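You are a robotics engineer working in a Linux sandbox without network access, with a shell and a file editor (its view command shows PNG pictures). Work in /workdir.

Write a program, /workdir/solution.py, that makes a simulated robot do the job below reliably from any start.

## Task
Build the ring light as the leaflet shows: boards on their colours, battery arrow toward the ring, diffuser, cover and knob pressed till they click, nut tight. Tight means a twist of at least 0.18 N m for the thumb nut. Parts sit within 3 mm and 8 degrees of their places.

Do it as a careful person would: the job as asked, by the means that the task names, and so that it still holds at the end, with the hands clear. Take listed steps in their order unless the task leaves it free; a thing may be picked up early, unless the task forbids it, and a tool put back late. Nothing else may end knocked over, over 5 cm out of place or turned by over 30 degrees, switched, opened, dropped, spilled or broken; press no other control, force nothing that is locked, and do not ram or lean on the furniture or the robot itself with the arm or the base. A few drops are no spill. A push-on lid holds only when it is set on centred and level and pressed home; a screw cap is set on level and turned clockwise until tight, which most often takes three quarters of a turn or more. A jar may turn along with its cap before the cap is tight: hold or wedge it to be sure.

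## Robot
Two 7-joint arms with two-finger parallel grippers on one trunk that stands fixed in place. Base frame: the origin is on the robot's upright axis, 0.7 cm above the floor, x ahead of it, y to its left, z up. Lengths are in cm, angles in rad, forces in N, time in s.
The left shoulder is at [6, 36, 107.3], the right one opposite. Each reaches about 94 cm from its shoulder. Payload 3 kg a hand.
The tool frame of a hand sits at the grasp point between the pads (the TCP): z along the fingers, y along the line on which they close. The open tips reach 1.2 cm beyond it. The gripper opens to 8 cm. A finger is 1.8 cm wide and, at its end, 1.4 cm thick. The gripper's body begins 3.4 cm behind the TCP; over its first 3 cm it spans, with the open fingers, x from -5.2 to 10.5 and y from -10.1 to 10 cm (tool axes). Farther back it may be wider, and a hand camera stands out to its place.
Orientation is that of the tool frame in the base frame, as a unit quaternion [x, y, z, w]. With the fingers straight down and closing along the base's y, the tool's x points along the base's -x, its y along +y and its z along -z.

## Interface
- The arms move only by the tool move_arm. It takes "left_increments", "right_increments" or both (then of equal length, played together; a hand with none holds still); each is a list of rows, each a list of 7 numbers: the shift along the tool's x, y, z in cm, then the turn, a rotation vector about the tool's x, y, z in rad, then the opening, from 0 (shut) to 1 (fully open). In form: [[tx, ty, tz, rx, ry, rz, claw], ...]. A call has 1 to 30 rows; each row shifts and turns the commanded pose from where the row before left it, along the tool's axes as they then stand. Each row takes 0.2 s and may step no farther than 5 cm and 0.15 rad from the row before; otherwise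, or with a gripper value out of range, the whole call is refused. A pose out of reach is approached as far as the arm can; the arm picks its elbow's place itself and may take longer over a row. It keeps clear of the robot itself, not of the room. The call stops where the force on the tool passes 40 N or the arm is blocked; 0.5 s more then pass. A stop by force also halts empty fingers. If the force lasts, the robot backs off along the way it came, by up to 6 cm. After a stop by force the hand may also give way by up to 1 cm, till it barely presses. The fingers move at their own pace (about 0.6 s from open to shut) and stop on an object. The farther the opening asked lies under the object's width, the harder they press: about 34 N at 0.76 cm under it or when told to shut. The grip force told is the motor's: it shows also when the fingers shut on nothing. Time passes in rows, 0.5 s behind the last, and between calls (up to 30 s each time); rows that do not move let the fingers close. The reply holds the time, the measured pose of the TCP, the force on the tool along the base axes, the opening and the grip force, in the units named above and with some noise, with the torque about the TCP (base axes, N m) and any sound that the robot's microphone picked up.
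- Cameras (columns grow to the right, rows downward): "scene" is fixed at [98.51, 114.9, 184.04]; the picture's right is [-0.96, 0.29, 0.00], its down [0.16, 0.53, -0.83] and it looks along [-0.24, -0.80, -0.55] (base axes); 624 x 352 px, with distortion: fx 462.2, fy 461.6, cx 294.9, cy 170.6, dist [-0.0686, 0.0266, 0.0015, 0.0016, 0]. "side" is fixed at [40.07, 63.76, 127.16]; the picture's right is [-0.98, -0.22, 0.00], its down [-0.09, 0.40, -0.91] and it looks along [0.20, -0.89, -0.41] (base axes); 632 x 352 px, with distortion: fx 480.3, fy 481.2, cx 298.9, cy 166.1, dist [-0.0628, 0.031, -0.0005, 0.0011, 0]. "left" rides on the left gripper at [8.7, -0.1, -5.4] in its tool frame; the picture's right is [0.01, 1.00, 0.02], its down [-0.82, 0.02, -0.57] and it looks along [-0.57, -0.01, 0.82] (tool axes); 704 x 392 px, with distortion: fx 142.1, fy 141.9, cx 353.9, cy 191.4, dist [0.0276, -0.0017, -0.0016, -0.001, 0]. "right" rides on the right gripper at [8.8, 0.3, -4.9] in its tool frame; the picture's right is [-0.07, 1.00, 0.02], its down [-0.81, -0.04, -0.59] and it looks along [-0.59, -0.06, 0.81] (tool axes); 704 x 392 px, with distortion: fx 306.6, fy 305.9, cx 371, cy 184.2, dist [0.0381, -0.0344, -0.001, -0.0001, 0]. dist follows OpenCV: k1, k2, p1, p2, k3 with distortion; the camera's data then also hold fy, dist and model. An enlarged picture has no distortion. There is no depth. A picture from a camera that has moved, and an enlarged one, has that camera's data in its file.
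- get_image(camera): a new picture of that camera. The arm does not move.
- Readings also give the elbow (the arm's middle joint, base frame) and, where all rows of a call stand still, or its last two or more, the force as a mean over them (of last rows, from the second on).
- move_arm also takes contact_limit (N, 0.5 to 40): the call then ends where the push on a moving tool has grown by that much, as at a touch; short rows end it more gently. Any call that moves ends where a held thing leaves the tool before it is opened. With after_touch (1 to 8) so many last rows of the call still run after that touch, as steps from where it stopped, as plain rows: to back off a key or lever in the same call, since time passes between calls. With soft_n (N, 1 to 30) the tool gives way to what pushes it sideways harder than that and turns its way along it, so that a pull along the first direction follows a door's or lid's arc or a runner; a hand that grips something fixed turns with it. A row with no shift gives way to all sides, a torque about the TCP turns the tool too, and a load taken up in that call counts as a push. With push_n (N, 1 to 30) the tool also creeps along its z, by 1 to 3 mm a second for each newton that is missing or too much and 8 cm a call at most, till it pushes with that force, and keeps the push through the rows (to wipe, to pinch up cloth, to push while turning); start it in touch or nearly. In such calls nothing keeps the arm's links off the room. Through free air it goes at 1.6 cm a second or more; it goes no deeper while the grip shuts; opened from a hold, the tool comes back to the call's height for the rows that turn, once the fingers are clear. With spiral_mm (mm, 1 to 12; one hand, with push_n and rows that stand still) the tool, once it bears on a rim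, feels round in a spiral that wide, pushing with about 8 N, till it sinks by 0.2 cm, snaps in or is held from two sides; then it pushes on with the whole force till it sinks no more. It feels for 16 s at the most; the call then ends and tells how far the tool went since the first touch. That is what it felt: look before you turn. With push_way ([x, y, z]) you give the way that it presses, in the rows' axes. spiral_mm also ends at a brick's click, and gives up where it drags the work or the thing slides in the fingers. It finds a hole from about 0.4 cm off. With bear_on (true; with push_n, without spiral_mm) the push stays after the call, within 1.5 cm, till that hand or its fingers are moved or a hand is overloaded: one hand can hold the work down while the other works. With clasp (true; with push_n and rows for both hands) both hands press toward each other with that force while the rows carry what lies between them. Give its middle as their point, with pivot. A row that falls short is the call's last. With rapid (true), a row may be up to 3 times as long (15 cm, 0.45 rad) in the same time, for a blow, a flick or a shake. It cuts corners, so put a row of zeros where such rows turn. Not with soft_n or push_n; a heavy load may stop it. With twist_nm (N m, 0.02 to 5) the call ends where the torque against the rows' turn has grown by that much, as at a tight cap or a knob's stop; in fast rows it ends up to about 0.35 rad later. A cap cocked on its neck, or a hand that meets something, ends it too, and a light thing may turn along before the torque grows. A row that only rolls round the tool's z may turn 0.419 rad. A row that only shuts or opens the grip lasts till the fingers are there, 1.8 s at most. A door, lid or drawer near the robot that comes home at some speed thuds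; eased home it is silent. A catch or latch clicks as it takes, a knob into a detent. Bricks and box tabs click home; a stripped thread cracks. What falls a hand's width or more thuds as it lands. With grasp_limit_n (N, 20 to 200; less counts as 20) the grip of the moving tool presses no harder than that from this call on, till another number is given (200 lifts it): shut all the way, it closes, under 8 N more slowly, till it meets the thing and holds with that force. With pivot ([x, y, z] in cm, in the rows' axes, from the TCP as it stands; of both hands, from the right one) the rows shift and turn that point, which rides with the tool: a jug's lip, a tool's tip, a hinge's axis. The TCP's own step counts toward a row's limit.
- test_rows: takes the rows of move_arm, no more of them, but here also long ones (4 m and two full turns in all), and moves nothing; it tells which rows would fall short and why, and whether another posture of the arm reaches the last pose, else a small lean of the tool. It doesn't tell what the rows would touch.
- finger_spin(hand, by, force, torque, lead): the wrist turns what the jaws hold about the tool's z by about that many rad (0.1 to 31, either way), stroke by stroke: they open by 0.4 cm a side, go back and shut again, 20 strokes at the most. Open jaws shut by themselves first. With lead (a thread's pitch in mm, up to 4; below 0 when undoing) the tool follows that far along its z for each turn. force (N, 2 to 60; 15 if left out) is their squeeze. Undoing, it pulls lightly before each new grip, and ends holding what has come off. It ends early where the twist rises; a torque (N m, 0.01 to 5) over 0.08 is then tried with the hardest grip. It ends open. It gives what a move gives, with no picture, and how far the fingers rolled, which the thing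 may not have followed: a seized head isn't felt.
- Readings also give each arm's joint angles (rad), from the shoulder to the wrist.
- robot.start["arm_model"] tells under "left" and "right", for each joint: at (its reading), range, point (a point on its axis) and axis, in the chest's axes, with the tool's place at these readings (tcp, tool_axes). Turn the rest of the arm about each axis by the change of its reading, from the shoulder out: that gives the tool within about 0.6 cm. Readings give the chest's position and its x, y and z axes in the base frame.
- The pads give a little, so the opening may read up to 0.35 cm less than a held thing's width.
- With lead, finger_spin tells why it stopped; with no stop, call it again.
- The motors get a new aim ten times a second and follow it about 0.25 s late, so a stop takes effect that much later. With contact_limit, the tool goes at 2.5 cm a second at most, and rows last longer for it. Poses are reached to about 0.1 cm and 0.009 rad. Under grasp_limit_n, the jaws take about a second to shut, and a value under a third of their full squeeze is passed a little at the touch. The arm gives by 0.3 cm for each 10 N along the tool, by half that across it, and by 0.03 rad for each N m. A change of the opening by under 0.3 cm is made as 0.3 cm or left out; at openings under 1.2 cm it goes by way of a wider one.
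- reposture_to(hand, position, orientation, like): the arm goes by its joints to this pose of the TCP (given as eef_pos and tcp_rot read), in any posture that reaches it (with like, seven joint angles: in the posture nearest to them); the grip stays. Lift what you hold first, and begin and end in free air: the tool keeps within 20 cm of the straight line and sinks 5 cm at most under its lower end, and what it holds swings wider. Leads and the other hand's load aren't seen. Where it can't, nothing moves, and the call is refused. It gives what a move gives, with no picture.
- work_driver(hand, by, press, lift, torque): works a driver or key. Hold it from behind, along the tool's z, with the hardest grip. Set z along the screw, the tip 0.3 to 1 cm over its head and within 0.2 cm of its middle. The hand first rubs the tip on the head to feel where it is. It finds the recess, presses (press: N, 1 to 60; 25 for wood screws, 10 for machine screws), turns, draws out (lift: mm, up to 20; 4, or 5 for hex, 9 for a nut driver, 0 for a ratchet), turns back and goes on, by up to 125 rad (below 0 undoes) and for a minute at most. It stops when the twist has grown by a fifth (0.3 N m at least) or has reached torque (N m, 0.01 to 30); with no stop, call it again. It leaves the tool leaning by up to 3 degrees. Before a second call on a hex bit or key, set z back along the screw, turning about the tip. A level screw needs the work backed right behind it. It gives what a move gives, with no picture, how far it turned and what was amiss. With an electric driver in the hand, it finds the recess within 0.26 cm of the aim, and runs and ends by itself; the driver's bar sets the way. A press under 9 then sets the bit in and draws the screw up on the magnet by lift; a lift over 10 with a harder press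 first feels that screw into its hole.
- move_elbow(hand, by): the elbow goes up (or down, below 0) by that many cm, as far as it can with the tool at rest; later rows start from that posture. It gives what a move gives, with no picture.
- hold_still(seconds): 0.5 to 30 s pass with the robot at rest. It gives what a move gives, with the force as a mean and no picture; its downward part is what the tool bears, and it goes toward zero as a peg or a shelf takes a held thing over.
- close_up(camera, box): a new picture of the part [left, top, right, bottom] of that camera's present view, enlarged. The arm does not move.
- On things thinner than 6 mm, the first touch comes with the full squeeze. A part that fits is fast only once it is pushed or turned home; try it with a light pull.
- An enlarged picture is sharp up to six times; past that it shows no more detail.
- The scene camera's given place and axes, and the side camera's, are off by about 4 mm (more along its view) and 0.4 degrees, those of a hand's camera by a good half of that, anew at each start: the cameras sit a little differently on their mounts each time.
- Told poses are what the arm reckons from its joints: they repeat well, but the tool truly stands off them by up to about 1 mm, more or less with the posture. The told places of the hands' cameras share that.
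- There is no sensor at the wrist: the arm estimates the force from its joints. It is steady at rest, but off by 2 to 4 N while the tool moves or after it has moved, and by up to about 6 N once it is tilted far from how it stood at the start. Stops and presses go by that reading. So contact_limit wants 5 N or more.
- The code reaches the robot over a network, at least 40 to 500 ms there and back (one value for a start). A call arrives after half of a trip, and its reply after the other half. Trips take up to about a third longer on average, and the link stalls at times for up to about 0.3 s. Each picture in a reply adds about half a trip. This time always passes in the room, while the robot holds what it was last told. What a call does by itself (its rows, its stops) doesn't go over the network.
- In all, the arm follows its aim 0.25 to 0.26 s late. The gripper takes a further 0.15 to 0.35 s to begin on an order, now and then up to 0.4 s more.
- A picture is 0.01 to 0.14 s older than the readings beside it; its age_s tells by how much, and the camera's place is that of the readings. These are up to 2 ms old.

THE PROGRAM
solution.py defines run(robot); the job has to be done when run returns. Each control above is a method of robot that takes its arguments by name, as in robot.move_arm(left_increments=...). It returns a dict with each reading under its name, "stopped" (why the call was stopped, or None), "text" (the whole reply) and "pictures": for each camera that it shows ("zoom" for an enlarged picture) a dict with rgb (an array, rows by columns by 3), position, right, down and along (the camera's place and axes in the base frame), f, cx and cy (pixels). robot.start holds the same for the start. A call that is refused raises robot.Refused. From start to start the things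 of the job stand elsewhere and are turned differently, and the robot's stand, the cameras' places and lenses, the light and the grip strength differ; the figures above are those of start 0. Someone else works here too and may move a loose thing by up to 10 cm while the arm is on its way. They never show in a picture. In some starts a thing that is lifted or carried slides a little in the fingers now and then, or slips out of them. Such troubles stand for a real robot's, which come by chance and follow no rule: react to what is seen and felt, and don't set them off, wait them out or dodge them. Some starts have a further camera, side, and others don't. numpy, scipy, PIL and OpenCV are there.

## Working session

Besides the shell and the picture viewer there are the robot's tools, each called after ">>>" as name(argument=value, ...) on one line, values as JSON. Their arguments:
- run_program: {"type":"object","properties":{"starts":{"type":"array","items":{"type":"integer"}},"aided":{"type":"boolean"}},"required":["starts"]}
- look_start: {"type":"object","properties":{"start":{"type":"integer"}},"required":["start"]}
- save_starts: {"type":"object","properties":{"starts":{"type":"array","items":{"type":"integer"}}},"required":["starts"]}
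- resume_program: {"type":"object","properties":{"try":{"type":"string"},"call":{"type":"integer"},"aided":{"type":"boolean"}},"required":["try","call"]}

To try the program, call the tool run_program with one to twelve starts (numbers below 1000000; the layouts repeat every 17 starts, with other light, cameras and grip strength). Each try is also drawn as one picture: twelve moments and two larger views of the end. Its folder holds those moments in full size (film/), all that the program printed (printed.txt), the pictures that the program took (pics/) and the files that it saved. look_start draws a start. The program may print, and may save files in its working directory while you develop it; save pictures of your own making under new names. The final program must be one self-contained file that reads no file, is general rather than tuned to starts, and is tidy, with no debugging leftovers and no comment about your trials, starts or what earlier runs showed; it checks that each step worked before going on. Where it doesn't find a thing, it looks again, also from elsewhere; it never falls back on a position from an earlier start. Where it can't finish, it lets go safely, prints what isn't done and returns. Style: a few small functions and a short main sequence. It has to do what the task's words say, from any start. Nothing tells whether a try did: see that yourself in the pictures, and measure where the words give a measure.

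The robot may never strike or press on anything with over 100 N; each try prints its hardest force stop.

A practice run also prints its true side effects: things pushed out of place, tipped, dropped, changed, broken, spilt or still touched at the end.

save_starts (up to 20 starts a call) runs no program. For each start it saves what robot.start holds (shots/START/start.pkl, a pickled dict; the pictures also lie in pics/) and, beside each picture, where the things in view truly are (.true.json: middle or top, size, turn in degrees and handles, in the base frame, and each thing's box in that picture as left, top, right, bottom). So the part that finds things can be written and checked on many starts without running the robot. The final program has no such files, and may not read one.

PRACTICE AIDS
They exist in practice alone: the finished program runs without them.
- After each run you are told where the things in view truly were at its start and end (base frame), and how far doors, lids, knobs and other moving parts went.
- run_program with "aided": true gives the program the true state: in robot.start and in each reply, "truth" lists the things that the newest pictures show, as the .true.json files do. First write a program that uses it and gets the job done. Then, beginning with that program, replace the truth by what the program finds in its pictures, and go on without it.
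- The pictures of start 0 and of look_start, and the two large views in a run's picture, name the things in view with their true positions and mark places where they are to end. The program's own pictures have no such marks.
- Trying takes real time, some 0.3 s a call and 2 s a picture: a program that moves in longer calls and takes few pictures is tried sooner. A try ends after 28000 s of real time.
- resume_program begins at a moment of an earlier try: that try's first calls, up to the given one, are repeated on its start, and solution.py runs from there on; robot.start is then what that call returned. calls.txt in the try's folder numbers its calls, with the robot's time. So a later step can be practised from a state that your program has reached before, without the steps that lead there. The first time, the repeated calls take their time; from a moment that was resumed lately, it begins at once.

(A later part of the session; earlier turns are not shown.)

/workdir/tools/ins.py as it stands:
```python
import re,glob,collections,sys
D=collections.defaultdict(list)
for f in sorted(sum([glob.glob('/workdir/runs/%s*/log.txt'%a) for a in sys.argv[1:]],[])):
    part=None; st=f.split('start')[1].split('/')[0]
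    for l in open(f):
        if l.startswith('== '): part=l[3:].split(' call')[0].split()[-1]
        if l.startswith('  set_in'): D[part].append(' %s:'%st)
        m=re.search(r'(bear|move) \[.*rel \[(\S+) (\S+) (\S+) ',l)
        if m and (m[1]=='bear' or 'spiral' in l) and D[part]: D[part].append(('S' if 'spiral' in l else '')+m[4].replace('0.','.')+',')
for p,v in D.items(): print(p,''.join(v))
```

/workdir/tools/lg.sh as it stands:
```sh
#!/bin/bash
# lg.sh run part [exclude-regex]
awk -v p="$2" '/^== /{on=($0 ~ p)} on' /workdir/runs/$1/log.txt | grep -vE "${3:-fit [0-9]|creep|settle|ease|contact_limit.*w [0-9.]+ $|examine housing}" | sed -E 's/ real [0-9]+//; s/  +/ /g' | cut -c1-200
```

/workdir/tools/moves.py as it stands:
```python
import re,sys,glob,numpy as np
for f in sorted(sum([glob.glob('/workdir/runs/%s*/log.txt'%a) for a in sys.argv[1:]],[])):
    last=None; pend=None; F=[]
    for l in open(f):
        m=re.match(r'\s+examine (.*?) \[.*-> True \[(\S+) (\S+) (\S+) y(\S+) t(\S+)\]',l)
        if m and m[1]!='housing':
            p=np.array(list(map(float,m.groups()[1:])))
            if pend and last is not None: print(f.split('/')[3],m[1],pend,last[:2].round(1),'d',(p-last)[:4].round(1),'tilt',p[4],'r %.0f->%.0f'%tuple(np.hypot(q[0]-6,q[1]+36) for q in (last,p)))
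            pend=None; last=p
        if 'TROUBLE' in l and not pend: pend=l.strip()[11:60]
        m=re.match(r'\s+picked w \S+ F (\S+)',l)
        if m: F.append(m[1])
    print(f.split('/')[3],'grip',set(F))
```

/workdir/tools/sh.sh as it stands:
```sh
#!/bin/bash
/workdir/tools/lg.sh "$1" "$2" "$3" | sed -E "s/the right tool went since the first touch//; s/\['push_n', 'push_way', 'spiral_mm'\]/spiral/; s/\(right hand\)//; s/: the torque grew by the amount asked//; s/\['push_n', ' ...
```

>>> run_program(starts=[187,189,190,193,194,195,196,198,199,201,202,203], aided=true)

```text
start 187: the program ran to its end; ended at 1333 s after 945 calls; force stops 0; side effects: none; picture: runs/024_start187/film.png
truly, at the start (base frame, cm): ring light housing middle [70.3, -29.4, 76.4], turned -95.0 degrees; yellow light board middle [62.2, -57.7, 75.6], turned 82.0 degrees; blue light board middle [55.7, -55.7, 75.6], turned -120.0 degrees; yellow light board middle [79.7, -57.5, 75.6], turned 80.0 degrees; blue light board middle [69.2, -57.7, 75.6], turned 67.0 degrees; battery pack middle [54.9, -41.7, 75.8], turned 121.0 degrees; phone cradle middle [57.0, -11.2, 76.8], turned -169.0 degrees; battery cover middle [80.0, -40.5, 76.0], turned 85.0 degrees; diffuser ring middle [72.5, 0.8, 75.8], turned 27.0 degrees; thumb nut middle [54.7, -30.6, 75.5], turned -134.0 degrees; dimmer knob middle [77.7, -49.0, 75.5], turned -40.0 degrees; green backdrop board middle [78.3, -27.6, 74.2], turned -95.0 degrees; pair of orange shorts middle [73.1, 37.9, 93.6], its own corners (two of the hem, then the upper outer ends) [[69.0, 39.4, 90.4], [68.2, 27.5, 90.5], [78.9, 25.4, 90.8], [82.9, 39.2, 90.6]], the middle of its top edge [74.5, 30.0, 90.5], 18%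 lying open
truly, at the end (base frame, cm): ring light housing middle [70.3, -29.5, 76.4], turned -95.0 degrees; yellow light board middle [78.8, -23.5, 76.6], turned -95.0 degrees; blue light board middle [70.1, -30.8, 76.6], turned 175.0 degrees; yellow light board middle [62.9, -22.2, 76.6], turned 85.0 degrees; blue light board middle [71.5, -14.9, 76.6], turned -5.0 degrees; battery pack middle [69.5, -39.0, 76.8], turned -95.0 degrees; phone cradle middle [70.8, -22.9, 78.2], turned 85.0 degrees; battery cover middle [69.4, -39.0, 77.0], turned 85.0 degrees; diffuser ring middle [70.8, -22.8, 76.9], turned 22.0 degrees; thumb nut middle [70.8, -22.8, 77.8], turned 81.0 degrees; dimmer knob middle [68.9, -45.2, 77.0], turned -10.0 degrees; pair of orange shorts middle [73.1, 37.9, 93.6], its own corners (two of the hem, then the upper outer ends) [[69.0, 39.4, 90.4], [68.2, 27.5, 90.5], [78.9, 25.4, 90.8], [82.9, 39.2, 90.6]], the middle of its top edge [74.5, 30.0, 90.5], 18% lying open; green backdrop board middle [78.4, -27.5, 74.2], turned -95.0 degrees
blue board: the blue board is no longer where it was
The ring light is built.

start 189: the program ran to its end; ended at 1606 s after 956 calls; force stops 0; side effects: none; picture: runs/024_start189/film.png
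truly, at the start (base frame, cm): ring light housing middle [72.5, -24.4, 76.4], turned -100.0 degrees; yellow light board middle [67.4, -51.8, 75.5], turned -113.0 degrees; blue light board middle [58.5, -51.1, 75.5], turned 81.0 degrees; yellow light board middle [73.7, -53.3, 75.5], turned 73.0 degrees; blue light board middle [82.4, -53.0, 75.5], turned 113.0 degrees; battery pack middle [59.7, -39.1, 75.7], turned -80.0 degrees; phone cradle middle [61.9, -4.1, 76.8], turned -149.0 degrees; battery cover middle [83.2, -35.3, 76.0], turned 84.0 degrees; diffuser ring middle [76.6, 7.1, 75.8], turned 16.0 degrees; thumb nut middle [60.7, -27.2, 75.4], turned 35.0 degrees; dimmer knob middle [81.3, -43.0, 75.5], turned 87.0 degrees; green backdrop board middle [81.3, -22.5, 74.2], turned -95.0 degrees
truly, at the end (base frame, cm): ring light housing middle [72.7, -24.5, 76.4], turned -100.0 degrees; yellow light board middle [81.8, -19.2, 76.6], turned -99.0 degrees; blue light board middle [72.5, -25.8, 76.6], turned 170.0 degrees; yellow light board middle [65.8, -16.6, 76.6], turned 81.0 degrees; blue light board middle [75.2, -9.9, 76.6], turned -10.0 degrees; battery pack middle [71.0, -34.0, 76.8], turned -99.0 degrees; phone cradle middle [73.8, -17.9, 78.2], turned -100.0 degrees; battery cover middle [71.1, -34.0, 77.0], turned 80.0 degrees; diffuser ring middle [73.8, -17.9, 76.9], turned 1.0 degrees; thumb nut middle [73.8, -17.9, 77.8], turned 170.0 degrees; dimmer knob middle [70.0, -40.2, 77.0], turned 92.0 degrees; pair of orange shorts middle [74.0, 39.7, 93.6], its own corners (two of the hem, then the upper outer ends) [[70.0, 41.1, 90.4], [69.4, 29.1, 90.4], [80.2, 27.3, 90.7], [83.8, 41.1, 90.5]], the middle of its top edge [75.6, 31.8, 90.4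], 18% lying open
truly, parts that move: top sink unit drawer slides from 0 (shut) to 475 (open) mm: 0 at the start, 0 to 0 on the way, 0 at the end
The ring light is built.

start 190: the program ran to its end; ended at 1315 s after 922 calls; force stops 0; side effects: none; picture: runs/024_start190/film.png
truly, at the start (base frame, cm): ring light housing middle [71.3, -28.2, 76.2], turned -93.0 degrees; yellow light board middle [64.3, -57.2, 75.4], turned 92.0 degrees; blue light board middle [55.9, -54.7, 75.4], turned 107.0 degrees; yellow light board middle [82.5, -57.0, 75.4], turned -80.0 degrees; blue light board middle [71.4, -55.3, 75.4], turned 97.0 degrees; battery pack middle [57.2, -41.6, 75.6], turned 97.0 degrees; phone cradle middle [57.8, -8.6, 76.6], turned -149.0 degrees; battery cover middle [81.5, -38.7, 75.8], turned 87.0 degrees; diffuser ring middle [74.6, 4.1, 75.7], turned -64.0 degrees; thumb nut middle [55.9, -33.2, 75.3], turned -71.0 degrees; dimmer knob middle [82.7, -45.5, 75.3], turned -89.0 degrees; green backdrop board middle [79.2, -26.0, 74.0], turned -93.0 degrees
truly, at the end (base frame, cm): ring light housing middle [71.6, -28.2, 76.2], turned -91.0 degrees; yellow light board middle [63.5, -21.3, 76.5], turned 90.0 degrees; blue light board middle [71.5, -29.5, 76.5], turned 179.0 degrees; yellow light board middle [79.8, -21.6, 76.5], turned -91.0 degrees; blue light board middle [71.7, -13.2, 76.5], turned -1.0 degrees; battery pack middle [71.5, -38.0, 76.7], turned -91.0 degrees; phone cradle middle [71.7, -21.4, 78.1], turned 89.0 degrees; battery cover middle [71.4, -38.0, 76.9], turned 89.0 degrees; diffuser ring middle [71.7, -21.4, 76.8], turned -65.0 degrees; thumb nut middle [71.7, -21.4, 77.7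], turned -4.0 degrees; dimmer knob middle [71.3, -44.3, 76.9], turned -15.0 degrees; pair of orange shorts middle [71.7, 38.2, 93.4], its own corners (two of the hem, then the upper outer ends) [[67.6, 39.5, 90.2], [67.2, 27.6, 90.3], [78.0, 25.9, 90.6], [81.5, 39.8, 90.4]], the middle of its top edge [73.4, 30.4, 90.3], 18% lying open; green backdrop board middle [79.3, -26.0, 74.0], turned -93.0 degrees
truly, parts that move: top sink unit drawer slides from 0 (shut) to 475 (open) mm: 0 at the start, 0 to 0 on the way, 0 at the end
The ring light is built.

start 193: the program ran to its end; ended at 1292 s after 983 calls; force stops 0; side effects: none; picture: runs/024_start193/film.png
truly, at the start (base frame, cm): ring light housing middle [76.5, -15.4, 77.9], turned -97.0 degrees; yellow light board middle [88.7, -46.8, 77.1], turned 126.0 degrees; blue light board middle [73.3, -48.0, 77.1], turned -97.0 degrees; yellow light board middle [79.8, -46.5, 77.1], turned 92.0 degrees; blue light board middle [63.8, -48.5, 77.1], turned 61.0 degrees; battery pack middle [66.7, -29.5, 77.3], turned -19.0 degrees; phone cradle middle [61.5, 3.1, 78.2], turned -31.0 degrees; battery cover middle [84.3, -27.1, 77.5], turned 73.0 degrees; diffuser ring middle [75.0, 14.6, 77.3], turned 75.0 degrees; thumb nut middle [64.9, -21.8, 77.0], turned -86.0 degrees; dimmer knob middle [86.6, -34.3, 77.1], turned 121.0 degrees
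truly, at the end (base frame, cm): ring light housing middle [76.6, -15.4, 77.9], turned -93.0 degrees; yellow light board middle [69.6, -9.0, 78.1], turned 87.0 degrees; blue light board middle [77.4, -2.1, 78.1], turned -3.0 degrees; yellow light board middle [84.3, -9.9, 78.1], turned -94.0 degrees; blue light board middle [76.6, -16.7, 78.1], turned 177.0 degrees; battery pack middle [76.2, -24.2, 78.3], turned -93.0 degrees; phone cradle middle [77.0, -9.3, 79.6], turned -94.0 degrees; battery cover middle [76.1, -24.2, 78.5], turned 87.0 degrees; diffuser ring middle [76.9, -9.3, 78.3], turned 75.0 degrees; thumb nut middle [76.9, -9.3, 79.1], turned 175.0 degrees; dimmer knob middle [75.8, -29.9, 78.4], turned -168.0 degrees; pair of orange shorts middle [66.9, 48.4, 95.2], its own corners (two of the hem, then the upper outer ends) [[62.6, 49.1, 92.0], [64.0, 37.2, 92.0], [74.9, 37.0, 92.3], [76.4, 51.3, 92.1]], the middle of its top edge [69.7, 40.8, 92.0], 18% lying open
The ring light is built.

start 194: the program ran to its end; ended at 1418 s after 998 calls; force stops 0; side effects: none; picture: runs/024_start194/film.png
truly, at the start (base frame, cm): ring light housing middle [75.3, -18.4, 77.9], turned -84.0 degrees; yellow light board middle [69.0, -47.8, 77.1], turned 76.0 degrees; blue light board middle [59.2, -49.2, 77.1], turned -99.0 degrees; yellow light board middle [83.9, -51.2, 77.1], turned 117.0 degrees; blue light board middle [76.2, -52.6, 77.1], turned -95.0 degrees; battery pack middle [64.8, -33.8, 77.3], turned -88.0 degrees; phone cradle middle [62.9, 0.0, 78.3], turned -42.0 degrees; battery cover middle [85.3, -31.8, 77.5], turned 88.0 degrees; diffuser ring middle [76.2, 12.2, 77.4], turned -132.0 degrees; thumb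 nut middle [62.8, -25.9, 77.0], turned 167.0 degrees; dimmer knob middle [82.4, -39.6, 77.1], turned 146.0 degrees
truly, at the end (base frame, cm): ring light housing middle [75.4, -18.3, 77.9], turned -83.0 degrees; yellow light board middle [66.6, -12.7, 78.2], turned 97.0 degrees; blue light board middle [75.6, -19.6, 78.2], turned -173.0 degrees; yellow light board middle [82.5, -10.6, 78.2], turned -82.0 degrees; blue light board middle [73.5, -3.7, 78.2], turned 8.0 degrees; battery pack middle [76.5, -27.8, 78.4], turned -83.0 degrees; phone cradle middle [74.5, -11.7, 79.8], turned -83.0 degrees; battery cover middle [76.5, -27.8, 78.6], turned 97.0 degrees; diffuser ring middle [74.5, -11.7, 78.5], turned -129.0 degrees; thumb nut middle [74.5, -11.7, 79.3], turned -3.0 degrees; dimmer knob middle [77.3, -34.0, 78.6], turned 167.0 degrees; pair of orange shorts middle [70.1, 45.5, 95.2], its own corners (two of the hem, then the upper outer ends) [[65.9, 46.5, 92.0], [66.3, 34.6, 92.0], [77.2, 33.6, 92.3], [79.7, 47.7, 92.1]], the middle of its top edge [72.3, 37.8, 92.0], 18% lying open
nut: the nut is not all the way down
The ring light is built.

start 195: the program ran to its end; ended at 1435 s after 925 calls; force stops 0; side effects: none; picture: runs/024_start195/film.png
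truly, at the start (base frame, cm): ring light housing middle [74.7, -20.6, 77.6], turned -73.0 degrees; yellow light board middle [63.8, -53.3, 76.8], turned 120.0 degrees; blue light board middle [89.3, -50.1, 76.8], turned 111.0 degrees; yellow light board middle [78.9, -50.9, 76.8], turned 116.0 degrees; blue light board middle [73.0, -51.3, 76.8], turned -89.0 degrees; battery pack middle [64.7, -35.1, 77.0], turned 178.0 degrees; phone cradle middle [61.2, -4.8, 77.9], turned 118.0 degrees; battery cover middle [85.6, -33.4, 77.2], turned 92.0 degrees; diffuser ring middle [75.0, 7.3, 77.1], turned 57.0 degrees; thumb nut middle [63.4, -27.8, 76.8], turned 44.0 degrees; dimmer knob middle [85.6, -39.0, 76.8], turned 58.0 degrees; green backdrop board middle [82.9, -18.6, 75.6], turned -87.0 degrees
truly, at the end (base frame, cm): ring light housing middle [75.2, -20.3, 77.6], turned -66.0 degrees; yellow light board middle [79.2, -12.1, 77.8], turned -66.0 degrees; blue light board middle [70.0, -8.5, 77.8], turned 24.0 degrees; yellow light board middle [66.4, -17.9, 77.8], turned 114.0 degrees; blue light board middle [75.6, -21.3, 77.8], turned -156.0 degrees; battery pack middle [78.6, -28.0, 78.0], turned -66.0 degrees; phone cradle middle [72.9, -14.9, 79.2], turned 114.0 degrees; battery cover middle [78.6, -28.0, 78.2], turned 114.0 degrees; diffuser ring middle [72.8, -14.9, 78.0], turned 60.0 degrees; thumb nut middle [72.8, -14.9, 78.8], turned 173.0 degrees; dimmer knob middle [80.8, -33.0, 78.1], turned 32.0 degrees; pair of orange shorts middle [68.0, 45.4, 95.0], its own corners (two of the hem, then the upper outer ends) [[63.8, 46.3, 91.8], [64.8, 34.4, 91.9], [75.7, 33.9, 92.2], [77.6, 48.1, 92.0]], the middle of its top edge [70.6, 37.8, 91.9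], 18% lying open
The ring light is built.

start 196: the program ran to its end; ended at 1254 s after 898 calls; force stops 0; side effects: none; picture: runs/024_start196/film.png
truly, at the start (base frame, cm): ring light housing middle [73.0, -17.3, 77.5], turned -82.0 degrees; yellow light board middle [85.2, -45.1, 76.7], turned 95.0 degrees; blue light board middle [61.6, -44.1, 76.7], turned 82.0 degrees; yellow light board middle [78.3, -44.6, 76.7], turned -110.0 degrees; blue light board middle [69.5, -48.4, 76.7], turned 65.0 degrees; battery pack middle [62.9, -29.0, 76.9], turned 158.0 degrees; phone cradle middle [59.9, -0.6, 77.8], turned -98.0 degrees; battery cover middle [84.3, -25.5, 77.1], turned -103.0 degrees; diffuser ring middle [75.1, 11.6, 76.9], turned 123.0 degrees; thumb nut middle [60.5, -20.9, 76.6], turned -61.0 degrees; dimmer knob middle [84.4, -35.5, 76.6], turned 25.0 degrees; pair of orange shorts middle [66.2, 49.3, 94.9], its own corners (two of the hem, then the upper outer ends) [[61.9, 50.1, 91.7], [63.1, 38.2, 91.7], [73.9, 37.8, 92.0], [75.7, 52.1, 91.8]], the middle of its top edge [68.8, 41.7, 91.7], 18% lying open; green backdrop board middle [81.8, -14.3, 75.4], turned -87.0 degrees
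truly, at the end (base frame, cm): ring light housing middle [73.0, -17.3, 77.5], turned -80.0 degrees; yellow light board middle [64.6, -12.5, 77.7], turned 100.0 degrees; blue light board middle [70.6, -3.9, 77.7], turned 9.0 degrees; yellow light board middle [79.3, -9.9, 77.7], turned -80.0 degrees; blue light board middle [73.1, -18.5, 77.7], turned -170.0 degrees; battery pack middle [74.5, -26.0, 77.9], turned -80.0 degrees; phone cradle middle [71.9, -11.2, 79.2], turned -80.0 degrees; battery cover middle [74.5, -26.0, 78.1], turned -80.0 degrees; diffuser ring middle [71.9, -11.2, 77.9], turned 126.0 degrees; thumb nut middle [71.9, -11.2, 78.8], turned -105.0 degrees; dimmer knob middle [75.5, -31.7, 78.0], turned 89.0 degrees; pair of orange shorts middle [66.2, 49.3, 94.9], its own corners (two of the hem, then the upper outer ends) [[61.9, 50.1, 91.7], [63.1, 38.2, 91.7], [73.9, 37.8, 92.0], [75.7, 52.1, 91.8]], the middle of its top edge [68.8, 41.7, 91.7], 18% lying open
The ring light is built.

start 198: the program ran to its end; ended at 1656 s after 1287 calls; force stops 0; side effects: none; picture: runs/024_start198/film.png
truly, at the start (base frame, cm): ring light housing middle [73.7, -20.7, 77.0], turned -101.0 degrees; yellow light board middle [68.8, -53.8, 76.2], turned 93.0 degrees; blue light board middle [61.3, -53.6, 76.2], turned 96.0 degrees; yellow light board middle [76.7, -53.6, 76.2], turned 76.0 degrees; blue light board middle [85.0, -51.2, 76.2], turned 133.0 degrees; battery pack middle [62.4, -37.2, 76.4], turned -128.0 degrees; phone cradle middle [61.7, -1.9, 77.3], turned -15.0 degrees; battery cover middle [84.2, -35.7, 76.6], turned 96.0 degrees; diffuser ring middle [75.2, 10.4, 76.5], turned 137.0 degrees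; thumb nut middle [62.6, -26.2, 76.1], turned 38.0 degrees; dimmer knob middle [83.5, -42.4, 76.2], turned -25.0 degrees; green backdrop board middle [82.4, -20.5, 75.0], turned -91.0 degrees; ring light leaflet middle [98.1, -20.6, 88.5], turned -91.0 degrees; pair of orange shorts middle [71.7, 44.3, 94.4], its own corners (two of the hem, then the upper outer ends) [[67.6, 45.4, 91.2], [67.8, 33.5, 91.2], [78.6, 32.3, 91.5], [81.4, 46.4, 91.3]], the middle of its top edge [73.8, 36.6, 91.2], 18% lying open
truly, at the end (base frame, cm): ring light housing middle [73.8, -19.9, 77.0], turned -103.0 degrees; yellow light board middle [82.0, -15.7, 77.2], turned -103.0 degrees; blue light board middle [73.5, -21.1, 77.2], turned 167.0 degrees; yellow light board middle [68.2, -12.7, 77.2], turned 77.0 degrees; blue light board middle [76.7, -7.3, 77.2], turned -13.0 degrees; battery pack middle [72.0, -28.2, 77.4], turned -103.0 degrees; phone cradle middle [75.1, -14.2, 78.6], turned -100.0 degrees; battery cover middle [71.9, -28.2, 77.6], turned 77.0 degrees; diffuser ring middle [75.1, -14.2, 77.4], turned 129.0 degrees; thumb nut middle [75.1, -14.2, 78.2], turned -58.0 degrees; dimmer knob middle [70.7, -33.5, 77.5], turned 19.0 degrees; pair of orange shorts middle [71.7, 44.3, 94.4], its own corners (two of the hem, then the upper outer ends) [[67.6, 45.4, 91.2], [67.8, 33.5, 91.2], [78.6, 32.3, 91.5], [81.4, 46.4, 91.3]], the middle of its top edge [73.8, 36.6, 91.2], 18% lying open
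cradle: the cradle is no longer where it was
The ring light is built.

start 199: the program ran to its end; ended at 1210 s after 894 calls; force stops 0; side effects: none; picture: runs/024_start199/film.png
truly, at the start (base frame, cm): ring light housing middle [76.9, -21.7, 77.4], turned -81.0 degrees; yellow light board middle [70.6, -53.4, 76.7], turned -125.0 degrees; blue light board middle [61.3, -55.0, 76.7], turned 78.0 degrees; yellow light board middle [77.8, -56.1, 76.7], turned -131.0 degrees; blue light board middle [87.8, -53.5, 76.7], turned -92.0 degrees; battery pack middle [62.8, -39.1, 76.8], turned 56.0 degrees; phone cradle middle [61.7, -6.5, 77.7], turned 91.0 degrees; battery cover middle [86.6, -34.4, 77.0], turned 91.0 degrees; diffuser ring middle [75.7, 8.8, 76.9], turned -54.0 degrees; thumb nut middle [59.8, -27.5, 76.6], turned -13.0 degrees; dimmer knob middle [85.7, -44.5, 76.6], turned 131.0 degrees
truly, at the end (base frame, cm): ring light housing middle [77.8, -21.4, 77.4], turned -70.0 degrees; yellow light board middle [69.1, -18.3, 77.6], turned 109.0 degrees; blue light board middle [78.1, -22.6, 77.6], turned -160.0 degrees; yellow light board middle [82.3, -13.6, 77.6], turned -70.0 degrees; blue light board middle [73.4, -9.4, 77.6], turned 20.0 degrees; battery pack middle [80.6, -29.3, 77.8], turned -70.0 degrees; phone cradle middle [75.8, -15.9, 79.0], turned 111.0 degrees; battery cover middle [80.6, -29.3, 78.0], turned 110.0 degrees; diffuser ring middle [75.8, -15.9, 77.8], turned -45.0 degrees; thumb nut middle [75.8, -15.9, 78.6], turned -65.0 degrees; dimmer knob middle [82.5, -34.5, 77.9], turned 101.0 degrees; pair of orange shorts middle [71.4, 43.4, 94.9], its own corners (two of the hem, then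 the upper outer ends) [[67.2, 44.4, 91.7], [67.7, 32.5, 91.7], [78.6, 31.5, 92.0], [81.1, 45.6, 91.8]], the middle of its top edge [73.7, 35.7, 91.7], 18% lying open
The ring light is built.

start 201: the program ran to its end; ended at 317 s after 142 calls; force stops 0; side effects: none; picture: runs/024_start201/film.png
truly, at the start (base frame, cm): ring light housing middle [73.5, -21.3, 77.5], turned -82.0 degrees; yellow light board middle [85.9, -51.4, 76.7], turned -86.0 degrees; blue light board middle [78.7, -51.5, 76.7], turned 92.0 degrees; yellow light board middle [62.5, -54.4, 76.7], turned 93.0 degrees; blue light board middle [69.3, -55.0, 76.7], turned -92.0 degrees; battery pack middle [61.3, -40.3, 76.9], turned -36.0 degrees; phone cradle middle [59.8, -6.7, 77.8], turned 77.0 degrees; battery cover middle [83.8, -33.4, 77.1], turned -85.0 degrees; diffuser ring middle [74.6, 10.4, 77.0], turned -2.0 degrees; thumb nut middle [61.6, -28.5, 76.6], turned -115.0 degrees; dimmer knob middle [84.7, -40.7, 76.7], turned -43.0 degrees; pair of orange shorts middle [68.1, 44.3, 94.9], its own corners (two of the hem, then the upper outer ends) [[63.9, 45.2, 91.7], [64.7, 33.3, 91.7], [75.5, 32.6, 92.0], [77.7, 46.7, 91.8]], the middle of its top edge [70.5, 36.6, 91.7], 18% lying open
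truly, at the end (base frame, cm): ring light housing middle [73.5, -21.3, 77.5], turned -82.0 degrees; yellow light board middle [93.8, -50.2, 76.7], turned -91.0 degrees; blue light board middle [78.7, -51.5, 76.7], turned 92.0 degrees; yellow light board middle [62.5, -54.4, 76.7], turned 93.0 degrees; blue light board middle [69.3, -55.0, 76.7], turned -92.0 degrees; battery pack middle [61.3, -40.3, 76.9], turned -36.0 degrees; phone cradle middle [59.8, -6.7, 77.8], turned 77.0 degrees; battery cover middle [83.8, -33.4, 77.1], turned -85.0 degrees; diffuser ring middle [74.6, 10.4, 77.0], turned -2.0 degrees; thumb nut middle [61.6, -28.5, 76.6], turned -115.0 degrees; dimmer knob middle [84.7, -40.7, 76.7], turned -43.0 degrees; pair of orange shorts middle [68.1, 44.3, 94.9], its own corners (two of the hem, then the upper outer ends) [[63.9, 45.2, 91.7], [64.7, 33.3, 91.7], [75.5, 32.6, 92.0], [77.7, 46.7, 91.8]], the middle of its top edge [70.5, 36.6, 91.7], 18% lying open
yellow board: the yellow board is no longer where it was
yellow board: the yellow board can't be gripped where it lies
yellow board: the yellow board can't be gripped where it lies
yellow board: the yellow board can't be gripped where it lies
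yellow board: the yellow board can't be gripped where it lies
yellow board: the yellow board can't be gripped where it lies
yellow board: the yellow board can't be gripped where it lies
yellow board: the yellow board can't be gripped where it lies
yellow board: the yellow board can't be gripped where it lies
yellow board: the yellow board can't be gripped where it lies
Stopped: the yellow board could not be fitted. Not done: yellow board, yellow board, blue board, blue board, diffuser, battery, cover, cradle, nut, knob

start 202: the program ran to its end; ended at 1248 s after 902 calls; force stops 0; side effects: none; picture: runs/024_start202/film.png
truly, at the start (base frame, cm): ring light housing middle [74.7, -25.8, 78.0], turned -78.0 degrees; yellow light board middle [63.3, -52.5, 77.2], turned 83.0 degrees; blue light board middle [88.7, -54.0, 77.2], turned 132.0 degrees; yellow light board middle [69.8, -53.7, 77.2], turned -95.0 degrees; blue light board middle [80.2, -53.0, 77.2], turned -75.0 degrees; battery pack middle [62.9, -35.7, 77.4], turned 45.0 degrees; phone cradle middle [61.3, -3.1, 78.4], turned 172.0 degrees; battery cover middle [87.1, -33.9, 77.6], turned 91.0 degrees; diffuser ring middle [77.1, 7.2, 77.4], turned -137.0 degrees; thumb nut middle [61.0, -29.9, 77.1], turned 162.0 degrees; dimmer knob middle [85.8, -43.5, 77.1], turned -138.0 degrees
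truly, at the end (base frame, cm): ring light housing middle [74.8, -25.7, 78.0], turned -78.0 degrees; yellow light board middle [65.6, -21.1, 78.2], turned 104.0 degrees; blue light board middle [75.0, -26.9, 78.2], turned -168.0 degrees; yellow light board middle [81.0, -17.6, 78.2], turned -77.0 degrees; blue light board middle [71.6, -11.7, 78.2], turned 12.0 degrees; battery pack middle [76.8, -34.8, 78.4], turned -78.0 degrees; phone cradle middle [73.3, -19.3, 79.8], turned 102.0 degrees; battery cover middle [76.8, -34.9, 78.7], turned -78.0 degrees; diffuser ring middle [73.3, -19.3, 78.5], turned -137.0 degrees; thumb nut middle [73.3, -19.3, 79.4], turned -69.0 degrees; dimmer knob middle [78.1, -40.9, 78.6], turned -51.0 degrees; pair of orange shorts middle [71.2, 43.8, 95.3], its own corners (two of the hem, then the upper outer ends) [[67.0, 44.8, 92.1], [67.6, 32.9, 92.1], [78.4, 32.0, 92.4], [80.8, 46.2, 92.2]], the middle of its top edge [73.5, 36.2, 92.1], 18% lying open
The ring light is built.

start 203: the program ran to its end; ended at 1444 s after 844 calls; force stops 0; side effects: none; picture: runs/024_start203/film.png
truly, at the start (base frame, cm): ring light housing middle [74.2, -20.8, 76.1], turned -96.0 degrees; yellow light board middle [87.5, -53.5, 75.3], turned 78.0 degrees; blue light board middle [63.3, -53.9, 75.3], turned -57.0 degrees; yellow light board middle [71.0, -53.1, 75.3], turned -84.0 degrees; blue light board middle [78.7, -51.3, 75.3], turned -97.0 degrees; battery pack middle [61.7, -38.2, 75.5], turned 26.0 degrees; phone cradle middle [59.4, -4.9, 76.4], turned -114.0 degrees; battery cover middle [84.2, -34.3, 75.7], turned 76.0 degrees; diffuser ring middle [72.7, 10.5, 75.6], turned -62.0 degrees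; thumb nut middle [59.0, -25.4, 75.2], turned -10.0 degrees; dimmer knob middle [87.8, -39.9, 75.3], turned 48.0 degrees; green backdrop board middle [82.2, -19.1, 74.1], turned -88.0 degrees; ring light leaflet middle [98.9, -18.5, 86.8], turned -88.0 degrees
truly, at the end (base frame, cm): ring light housing middle [74.1, -20.8, 76.1], turned -95.0 degrees; yellow light board middle [67.3, -14.1, 76.3], turned 85.0 degrees; blue light board middle [75.3, -7.4, 76.3], turned -5.0 degrees; yellow light board middle [81.9, -15.3, 76.3], turned -95.0 degrees; blue light board middle [74.0, -22.0, 76.3], turned 176.0 degrees; battery pack middle [73.3, -29.5, 76.5], turned -95.0 degrees; phone cradle middle [74.7, -14.7, 77.8], turned -95.0 degrees; battery cover middle [73.3, -29.5, 76.7], turned 85.0 degrees; diffuser ring middle [74.6, -14.7, 76.6], turned -67.0 degrees; thumb nut middle [74.6, -14.7, 77.4], turned 126.0 degrees; dimmer knob middle [72.8, -35.2, 76.7], turned 133.0 degrees; pair of orange shorts middle [68.3, 45.1, 93.5], its own corners (two of the hem, then the upper outer ends) [[64.1, 46.0, 90.3], [64.9, 34.1, 90.3], [75.8, 33.4, 90.6], [77.9, 47.6, 90.4]], the middle of its top edge [70.8, 37.4, 90.3], 18% lying open
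truly, parts that move: top sink unit drawer slides from 0 (shut) to 475 (open) mm: 0 at the start, 0 to 0 on the way, 0 at the end
The ring light is built.
```

```bash
cd /workdir; cp solution.py out/solution_024.py; python3 tools/ins.py 024; python3 tools/moves.py 024 | grep -v "can't" | cut -c1-150 | grep -v grip; grep -h "  press.* pack" runs/024_start*/log.txt | sed -E 's/call.*//' | paste - - | cut -c1-150;  tools/sh.sh 024_start201 yellow | sed -n 1,14p | cut -c1-150; grep -E "^  (easel|cal)" runs/024_start201/log.txt
```

```text
board  187:-.04, 187:.64,.07, 187:.03, 187:.02, 189:.52,.03, 189:-.03, 189:.01, 189:.00, 190:-.03, 190:.01, 190:.00, 190:-.01, 193:-.01, 193:.01, 193:.02, 193:-.02, 194:.02, 194:-.01, 194:.01, 194:-.05, 195:-.08, 195:.54,-.05, 195:-.00, 195:.00, 196:-.01, 196:-.00, 196:.06, 196:-.04, 198:.02, 198:.03, 198:.02, 198:.01, 199:.01, 199:.39,.03, 199:.08, 199:-.00, 202:-.02, 202:-.03, 202:-.02, 202:.15, 203:.54,-.01, 203:-.07, 203:-.02, 203:-.01,
diffuser  187:.17, 189:.18, 190:.13, 193:.86,.86,.15, 194:.15, 195:.14, 196:.15, 198:.20, 199:.18, 202:.13, 203:.12,
battery  187:.31, 189:.07, 190:.29, 193:.29, 194:.03, 195:-.00, 196:.14, 198:.22, 199:.21, 202:.26, 203:.29,
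cover  187:.11, 189:.13, 190:.14, 193:.14, 194:.11, 195:.08, 196:.15, 198:.11, 199:.14, 202:.16, 203:.15,
cradle  187:-.02, 189:.70,-.00, 190:-.06, 193:.00, 194:-.04, 195:-.02, 196:.01, 198:.66,-.00, 199:-.01, 202:-.02, 203:-.00,
nut  187:.74, 189:.55, 190:.70, 193:.52, 194:.59, 195:.64, 196:.60, 198:.65, 199:.46, 202:.56, 203:.52,
knob  187:.12, 189:.08, 190:.17, 193:.76,.90,.95,.95,.92,.08, 194:.15, 195:.13, 196:.13, 198:.94,.96,.97,.95,.96,.95,.94,.94,S.79,.78,.88,.90,.85,.84,.88,.90,.88,.92,.91,.91,.91,.90,S-.00,-.00, 198:1.08,1.10,1.01,1.00,1.01,1.01,.99,1.00,S.11,.10, 199:.15, 202:.11, 203:.10,
024_start187 blue board track the blue board is no longer where it was [ 68.4 -57.3] d [-6.8 -0.2  0.   1.3] tilt 0.0 r 66->60
024_start194 nut screw_tight the nut is not all the way down [ 74.6 -11.7] d [ 0.   0.  -0.1  0. ] tilt 0.0 r 73->73
024_start198 cradle track the cradle is no longer where it was [61.7 -2. ] d [ 5.1  1.4  0.  -1.4] tilt 0.0 r 65->70
024_start201 yellow board track the yellow board is no longer where it was [ 86.7 -51.4] d [ 7.8  1.1  0.  -5. ] tilt 0.0 r 82->90
  press ousing [74.7, 78.1] y pack [76.0, 78.3] 	  pressed ousing [74.7, 78.1] y pack [75.7, 77.9]
  press ousing [74.6, 78.1] y pack [75.7, 78.0] 	  pressed ousing [74.6, 78.1] y pack [75.7, 77.9]
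  press ousing [74.5, 78.0] y pack [75.8, 78.1] 	  pressed ousing [74.5, 78.0] y pack [75.6, 77.8]
  press ousing [76.3, 79.4] y pack [77.5, 79.6] 	  pressed ousing [76.3, 79.4] y pack [77.3, 79.3]
  press ousing [76.2, 79.7] y pack [77.3, 79.5] 	  pressed ousing [76.2, 79.7] y pack [77.3, 79.5]
  press ousing [76.1, 79.1] y pack [77.0, 78.9] 	  pressed ousing [76.1, 79.1] y pack [77.0, 78.9]
  press ousing [75.9, 79.1] y pack [77.0, 79.1] 	  pressed ousing [75.9, 79.1] y pack [76.8, 78.9]
  press ousing [75.4, 78.5] y pack [76.6, 78.6] 	  pressed ousing [75.4, 78.5] y pack [76.4, 78.3]
  press ousing [75.9, 78.9] y pack [77.0, 79.0] 	  pressed ousing [75.9, 78.9] y pack [76.8, 78.7]
  press ousing [76.3, 79.7] y pack [77.6, 79.8] 	  pressed ousing [76.3, 79.7] y pack [77.3, 79.5]
  press ousing [74.5, 77.7] y pack [75.7, 77.8] 	  pressed ousing [74.5, 77.7] y pack [75.5, 77.5]
== yellow board
 ex yellow board True [86.73 -51.41 75.94 y3.9 t0.0]
 seat_taken None [1.37 -40.16 -1.00 y-3.8 t0.0]
 pick yellow board pitch -18 w 1.67 open 2.87 h 1.93 twist -30 stretch 68.6
 TROUBLE in track the yellow board is no longer where it was
 TROUBLE in pick the yellow board is no longer where it was
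 free_hand w 2.90
 ex yellow board False [86.74 -51.38 75.94 y3.9 t0.0]
 survey 0
 stock yellow[94.45 -50.32 76.07 y-1.1 t0.0] yellow[61.55 -54.52 75.97 y-177.2 t0.0] blue b[77.64 -51.69 76.01 y-178.2 t0.0] blue b[70.11 -55.21 76.00
 ex yellow board True [94.57 -50.33 75.94 y-1.1 t0.0]
 seat_taken None [9.87 -40.16 -1.00 y-8.7 t0.0]
 free_hand w 7.95
 ex yellow board True [94.57 -50.35 75.94 y-1.1 t0.0]
  easel [89.06 -19.51 76.02 y1.8 t0.0] counter 25.0 tint [-0.11 -0.15  5.12]
  cal [72.66 -15.59 75.94 y-82.4 t0.0] s 0.9300 mount [-0.101, -0.1737, 0.0813, -0.0041, 0.0014, 0.0013]
```

View /workdir/runs/024_start201/film.png

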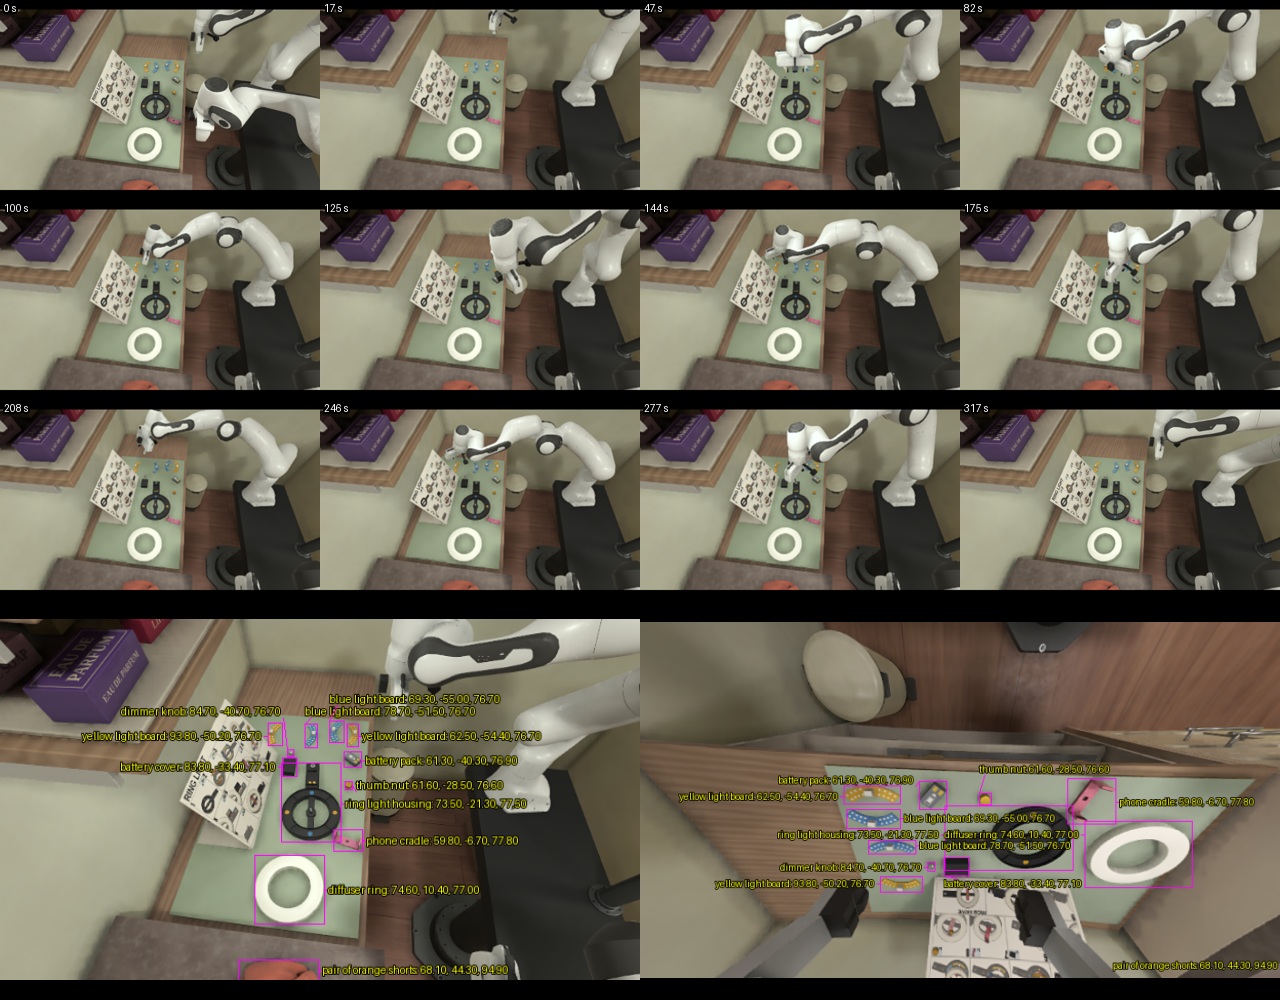

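```bash
cd /workdir && tools/sh.sh 024_start198 knob 'settle|ease' | awk '/check_grip/{k++; if(k>10) next} {print}' | cut -c1-120 | sed -n 1,82p; grep "  cal" runs/024_start198/log.txt
```

```text
== knob
 fit 376 examine v2 dof4 q0.85 n3747 mm [-1. 0.7 0.7] deg [0. 0. 2.4]
 ex housing True [74.83 -15.08 75.09 y-98.9 t0.0]
 fit 377 examine v2 dof3 q0.78 n425 mm [-1.5 0.4 3.3] deg [ 0. 0. -0.]
 fit 378 examine v2 dof3 q0.78 n425 mm [-1.5 0.4 3.3] deg [ 0. 0. -0.]
 fit 379 examine v2 dof3 q0.78 n425 mm [0. 0. 0.] deg [ 0. 0. -0.]
 fit 380 examine v2 dof5 q0.78 n425 mm [-1.6 0.5 3.4] deg [ 0.3 1. -0. ]
 fit 381 examine v2 dof5 q0.77 n425 mm [-0.1 0.1 0. ] deg [ 0.1 1.2 -0. ]
 ex knob True [83.59 -42.42 75.09 y5.0 t0.0]
 seat_taken None [6.21 13.77 -1.40 y103.9 t0.0]
 pick knob pitch -10 w 2.06 open 3.26 h 1.76 twist -20 stretch 66.8
 fit 382 track v1 dof2 q0.86 n211 mm [ 0.1 0.3 -0. ] deg [ 0. -0. 0.]
 fit 383 track v1 dof2 q0.86 n211 mm [ 0.1 0.3 -0. ] deg [ 0. -0. 0.]
 fit 384 track v1 dof2 q0.86 n211 mm [ 0. 0. -0.] deg [ 0. -0. 0.]
 fit 385 track v1 dof2 q0.92 n189 mm [-0.3 -0.1 -0. ] deg [ 0. -0. 0.]
 fit 386 track v1 dof2 q0.92 n189 mm [-0.3 -0.1 -0. ] deg [ 0. -0. 0.]
 fit 387 track v2 dof2 q0.87 n400 mm [ 0.1 0.1 -0. ] deg [ 0. -0. -0.]
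 move ['contact_limit'] 1 F [-0.7 -0.3 -0.2] tcp [ 83.48 -42.5 76.88] tw -20 Mz 0.12 w 3.30 
 fit 388 track v1 dof2 q0.90 n130 mm [ 0.4 -0.2 0. ] deg [ 0. -0. 0.]
 fit 389 track v1 dof2 q0.90 n131 mm [ 0.5 -0.2 0. ] deg [ 0. -0. 0.]
 fit 390 track v1 dof2 q0.90 n129 mm [ 0. -0. 0.] deg [ 0. -0. 0.]
 fit 391 pick v1 dof4 q0.92 n134 mm [ 0.1 -0. -0.1] deg [ 0. -0.6 -0. ]
 picked w 1.95 F 32
 set_in twist 35 stretch 57.1
 fit 392 check_grip v1 dof0 q0.92 n132 mm [ 0. -0. 0.] deg [-0. 0. -0.]
 fit 393 check_grip v1 dof4 q0.93 n131 mm [0. 0. 0.1] deg [ 0. -0. -0.]
 fit 394 check_grip v1 dof4 q0.93 n131 mm [0. 0. 0.1] deg [ 0. -0. -0.]
 fit 395 check_grip v1 dof4 q0.93 n131 mm [0. 0. 0.1] deg [ 0. -0. -0.]
 fit 396 track v1 dof3 q0.44 n289 mm [1.3 0.2 0. ] deg [ 0. -0. 0.1]
 fit 397 track v1 dof3 q0.50 n285 mm [ 0.7 3. -0. ] deg [ 0. 0. -0.7]
 fit 398 track v1 dof3 q0.45 n284 mm [ 0.2 -0.3 -0. ] deg [0. 0. 0.1]
 fit 399 check_grip v1 dof0 q0.89 n131 mm [-0. -0. -0.] deg [ 0. -0. 0.]
 fit 400 check_grip v1 dof4 q0.92 n128 mm [-0. -0.4 -0.1] deg [-0. 0. 0.]
 fit 401 check_grip v1 dof4 q0.93 n124 mm [-0.1 -0.4 -0. ] deg [-0. 0. 0.]
 fit 402 check_grip v1 dof4 q0.93 n125 mm [-0.1 -0.4 -0. ] deg [-0. 0. 0.]
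 fit 403 track v1 dof3 q0.44 n230 mm [0.8 0.1 0. ] deg [ 0. -0. -0.1]
 fit 404 track v1 dof3 q0.47 n230 mm [ 1.7 -2.9 0. ] deg [ 0. -0. 0.8]
 fit 405 track v2 dof3 q0.43 n514 mm [-0.3 -0.3 0. ] deg [ 0. -0. 0.1]
 bear [8] 2 F [-2.1 0. 6.6] rel [0.04 -0.03 0.94 y-0.2 t0.6] 
 fit 406 check_grip v1 dof0 q0.90 n132 mm [ 0. -0. 0.] deg [-0. 0. -0.]
 fit 407 check_grip v1 dof4 q0.93 n130 mm [-0.2 -0. 0.3] deg [-0. -0.1 0. ]
 bear [8] 2 F [-2. -0.2 7.3] rel [-0.09 0.10 0.96 y0.4 t0.1] 
 bear [8] 2 F [-2.3 0.1 7.1] rel [-0.08 0.03 0.97 y-0.1 t0.1] 
 bear [8] 2 F [-2.3 0.3 6.6] rel [-0.07 -0.09 0.95 y-0.1 t0.1] 
 bear [8] 3 F [-3. -0.2 8.2] rel [0.02 -0.04 0.96 y-0.1 t0.1] 
 bear [8] 2 F [-2.1 -0.1 6.8] rel [0.12 -0.02 0.95 y0.4 t0.1] 
 bear [8] 5 F [-0.8 1.7 7.8] rel [0.14 0.04 0.94 y-0.1 t0.3] 
 bear [8] 2 F [-1.9 0.3 6.7] rel [-0.00 0.05 0.94 y-0.1 t0.1] 
 move spiral 1 F [-2.4 1.9 6.9] rel [0.14 -0.12 0.79 y-1.5 t0.2] : [0.19, 0.07, -0.17]
 bear [10] 1 F [-4.2 3.7 8.7] rel [0.15 -0.11 0.78 y-0.6 t0.2] 
 fit 442 track v1 dof3 q0.48 n285 mm [-0.9 -1.2 -0. ] deg [-0. 0. 0.]
 fit 443 track v1 dof3 q0.48 n283 mm [-0.9 -1.6 -0. ] deg [-0. 0. 0.1]
 fit 444 track v1 dof3 q0.48 n283 mm [-0. -0.2 -0. ] deg [-0. 0. 0.1]
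 fit 449 track v1 dof3 q0.44 n267 mm [ 1.6 -0.2 0. ] deg [ 0. -0. 0.3]
 fit 450 track v1 dof3 q0.47 n256 mm [ 2.1 -1. 0. ] deg [0. 0. 0.7]
 fit 451 track v2 dof3 q0.42 n548 mm [-0.8 -1.1 0. ] deg [ 0. -0. 0.1]
 bear [8] 4 F [-4. 0.1 8.5] rel [0.02 -0.06 0.88 y-0.1 t0.1] 
 bear [8] 2 F [-2.5 -0.2 6.8] rel [-0.02 0.20 0.90 y-0.1 t0.2] 
 bear [8] 4 F [-4.1 0.2 8.4] rel [-0.27 0.08 0.85 y0.1 t0.3] 
 bear [8] 3 F [-2.9 -0.2 6.7] rel [-0.23 -0.09 0.84 y-0.1 t0.1] 
 bear [8] 3 F [-2.2 -0.3 6.7] rel [-0.10 -0.17 0.88 y-0.1 t0.1] 
 bear [8] 3 F [-2.4 0.6 6.9] rel [-0.01 -0.14 0.90 y-0.1 t0.1] 
 bear [8] 3 F [-2.4 -0.2 6.8] rel [0.08 -0.22 0.88 y0.5 t0.4] 
 bear [8] 2 F [-1.5 0.4 7.1] rel [0.18 -0.09 0.92 y-0.1 t0.1] 
 bear [8] 4 F [-3.2 0.3 8.4] rel [0.18 -0.02 0.91 y-0.0 t0.3] 
 bear [8] 4 F [-2.7 0.6 8.7] rel [0.21 0.05 0.91 y-0.0 t0.2] 
 bear [8] 4 F [-3.1 0.2 8.6] rel [0.04 0.22 0.91 y-0.0 t0.6] 
 bear [8] 3 F [-2.9 -0.2 7.1] rel [0.05 -0.01 0.90 y0.1 t0.1] 
 move spiral 1 F [-1.3 -0.6 1.6] rel [-0.39 0.24 -0.00 y-1.5 t0.5] : [-0.39, -0.33, -0.9] | stopped in row 1 : it s
 bear [10] 2 F [-3.8 -0.5 8.6] rel [-0.39 0.23 -0.00 y-1.5 t0.7] 
 fit 500 examine v2 dof4 q0.82 n3817 mm [-7.7 1.1 0.8] deg [ 0. 0. -4.4]
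 ex housing True [75.17 -14.25 75.09 y-102.6 t0.0]
 fit 501 examine v2 dof3 q0.60 n413 mm [-1.9 -1.5 -1.8] deg [ 0. -0. 0.]
 fit 502 examine v2 dof3 q0.60 n415 mm [-1.8 -1.7 -2. ] deg [ 0. -0. -0.]
 fit 503 examine v2 dof3 q0.60 n415 mm [ 0. -0.1 -0. ] deg [ 0. -0. -0.]
 fit 504 examine v2 dof5 q0.47 n316 mm [ 12.3 7.8 -11.2] deg [-24.1 -20.1 -0. ]
 fit 505 examine v2 dof5 q0.49 n336 mm [13.7 9.4 -8.9] deg [-24.2 -17.4 0. ]
 ex knob True [71.80 -35.13 76.21 y65.3 t0.5]
 seat_taken None [1.36 1.37 -0.20 y167.9 t0.5]
 pick knob pitch -0 w 2.06 open 3.26 h 1.62 twist 50 stretch 57.7
 fit 506 track v1 dof2 q0.74 n212 mm [-0.1 0.1 0. ] deg [ 0. -0. 0.]
 fit 507 track v1 dof2 q0.74 n212 mm [-0.1 0.1 0. ] deg [ 0. -0. 0.]
  cal [74.84 -14.94 75.09 y-101.2 t0.0] s 0.9359 mount [0.0347, -0.3591, -0.3982, -0.0028, -0.0047, -0.0003]
  press  call 321 t=470 real 615
  press  call 506 t=706 real 949
  press  call 1263 t=1632 real 3238
```

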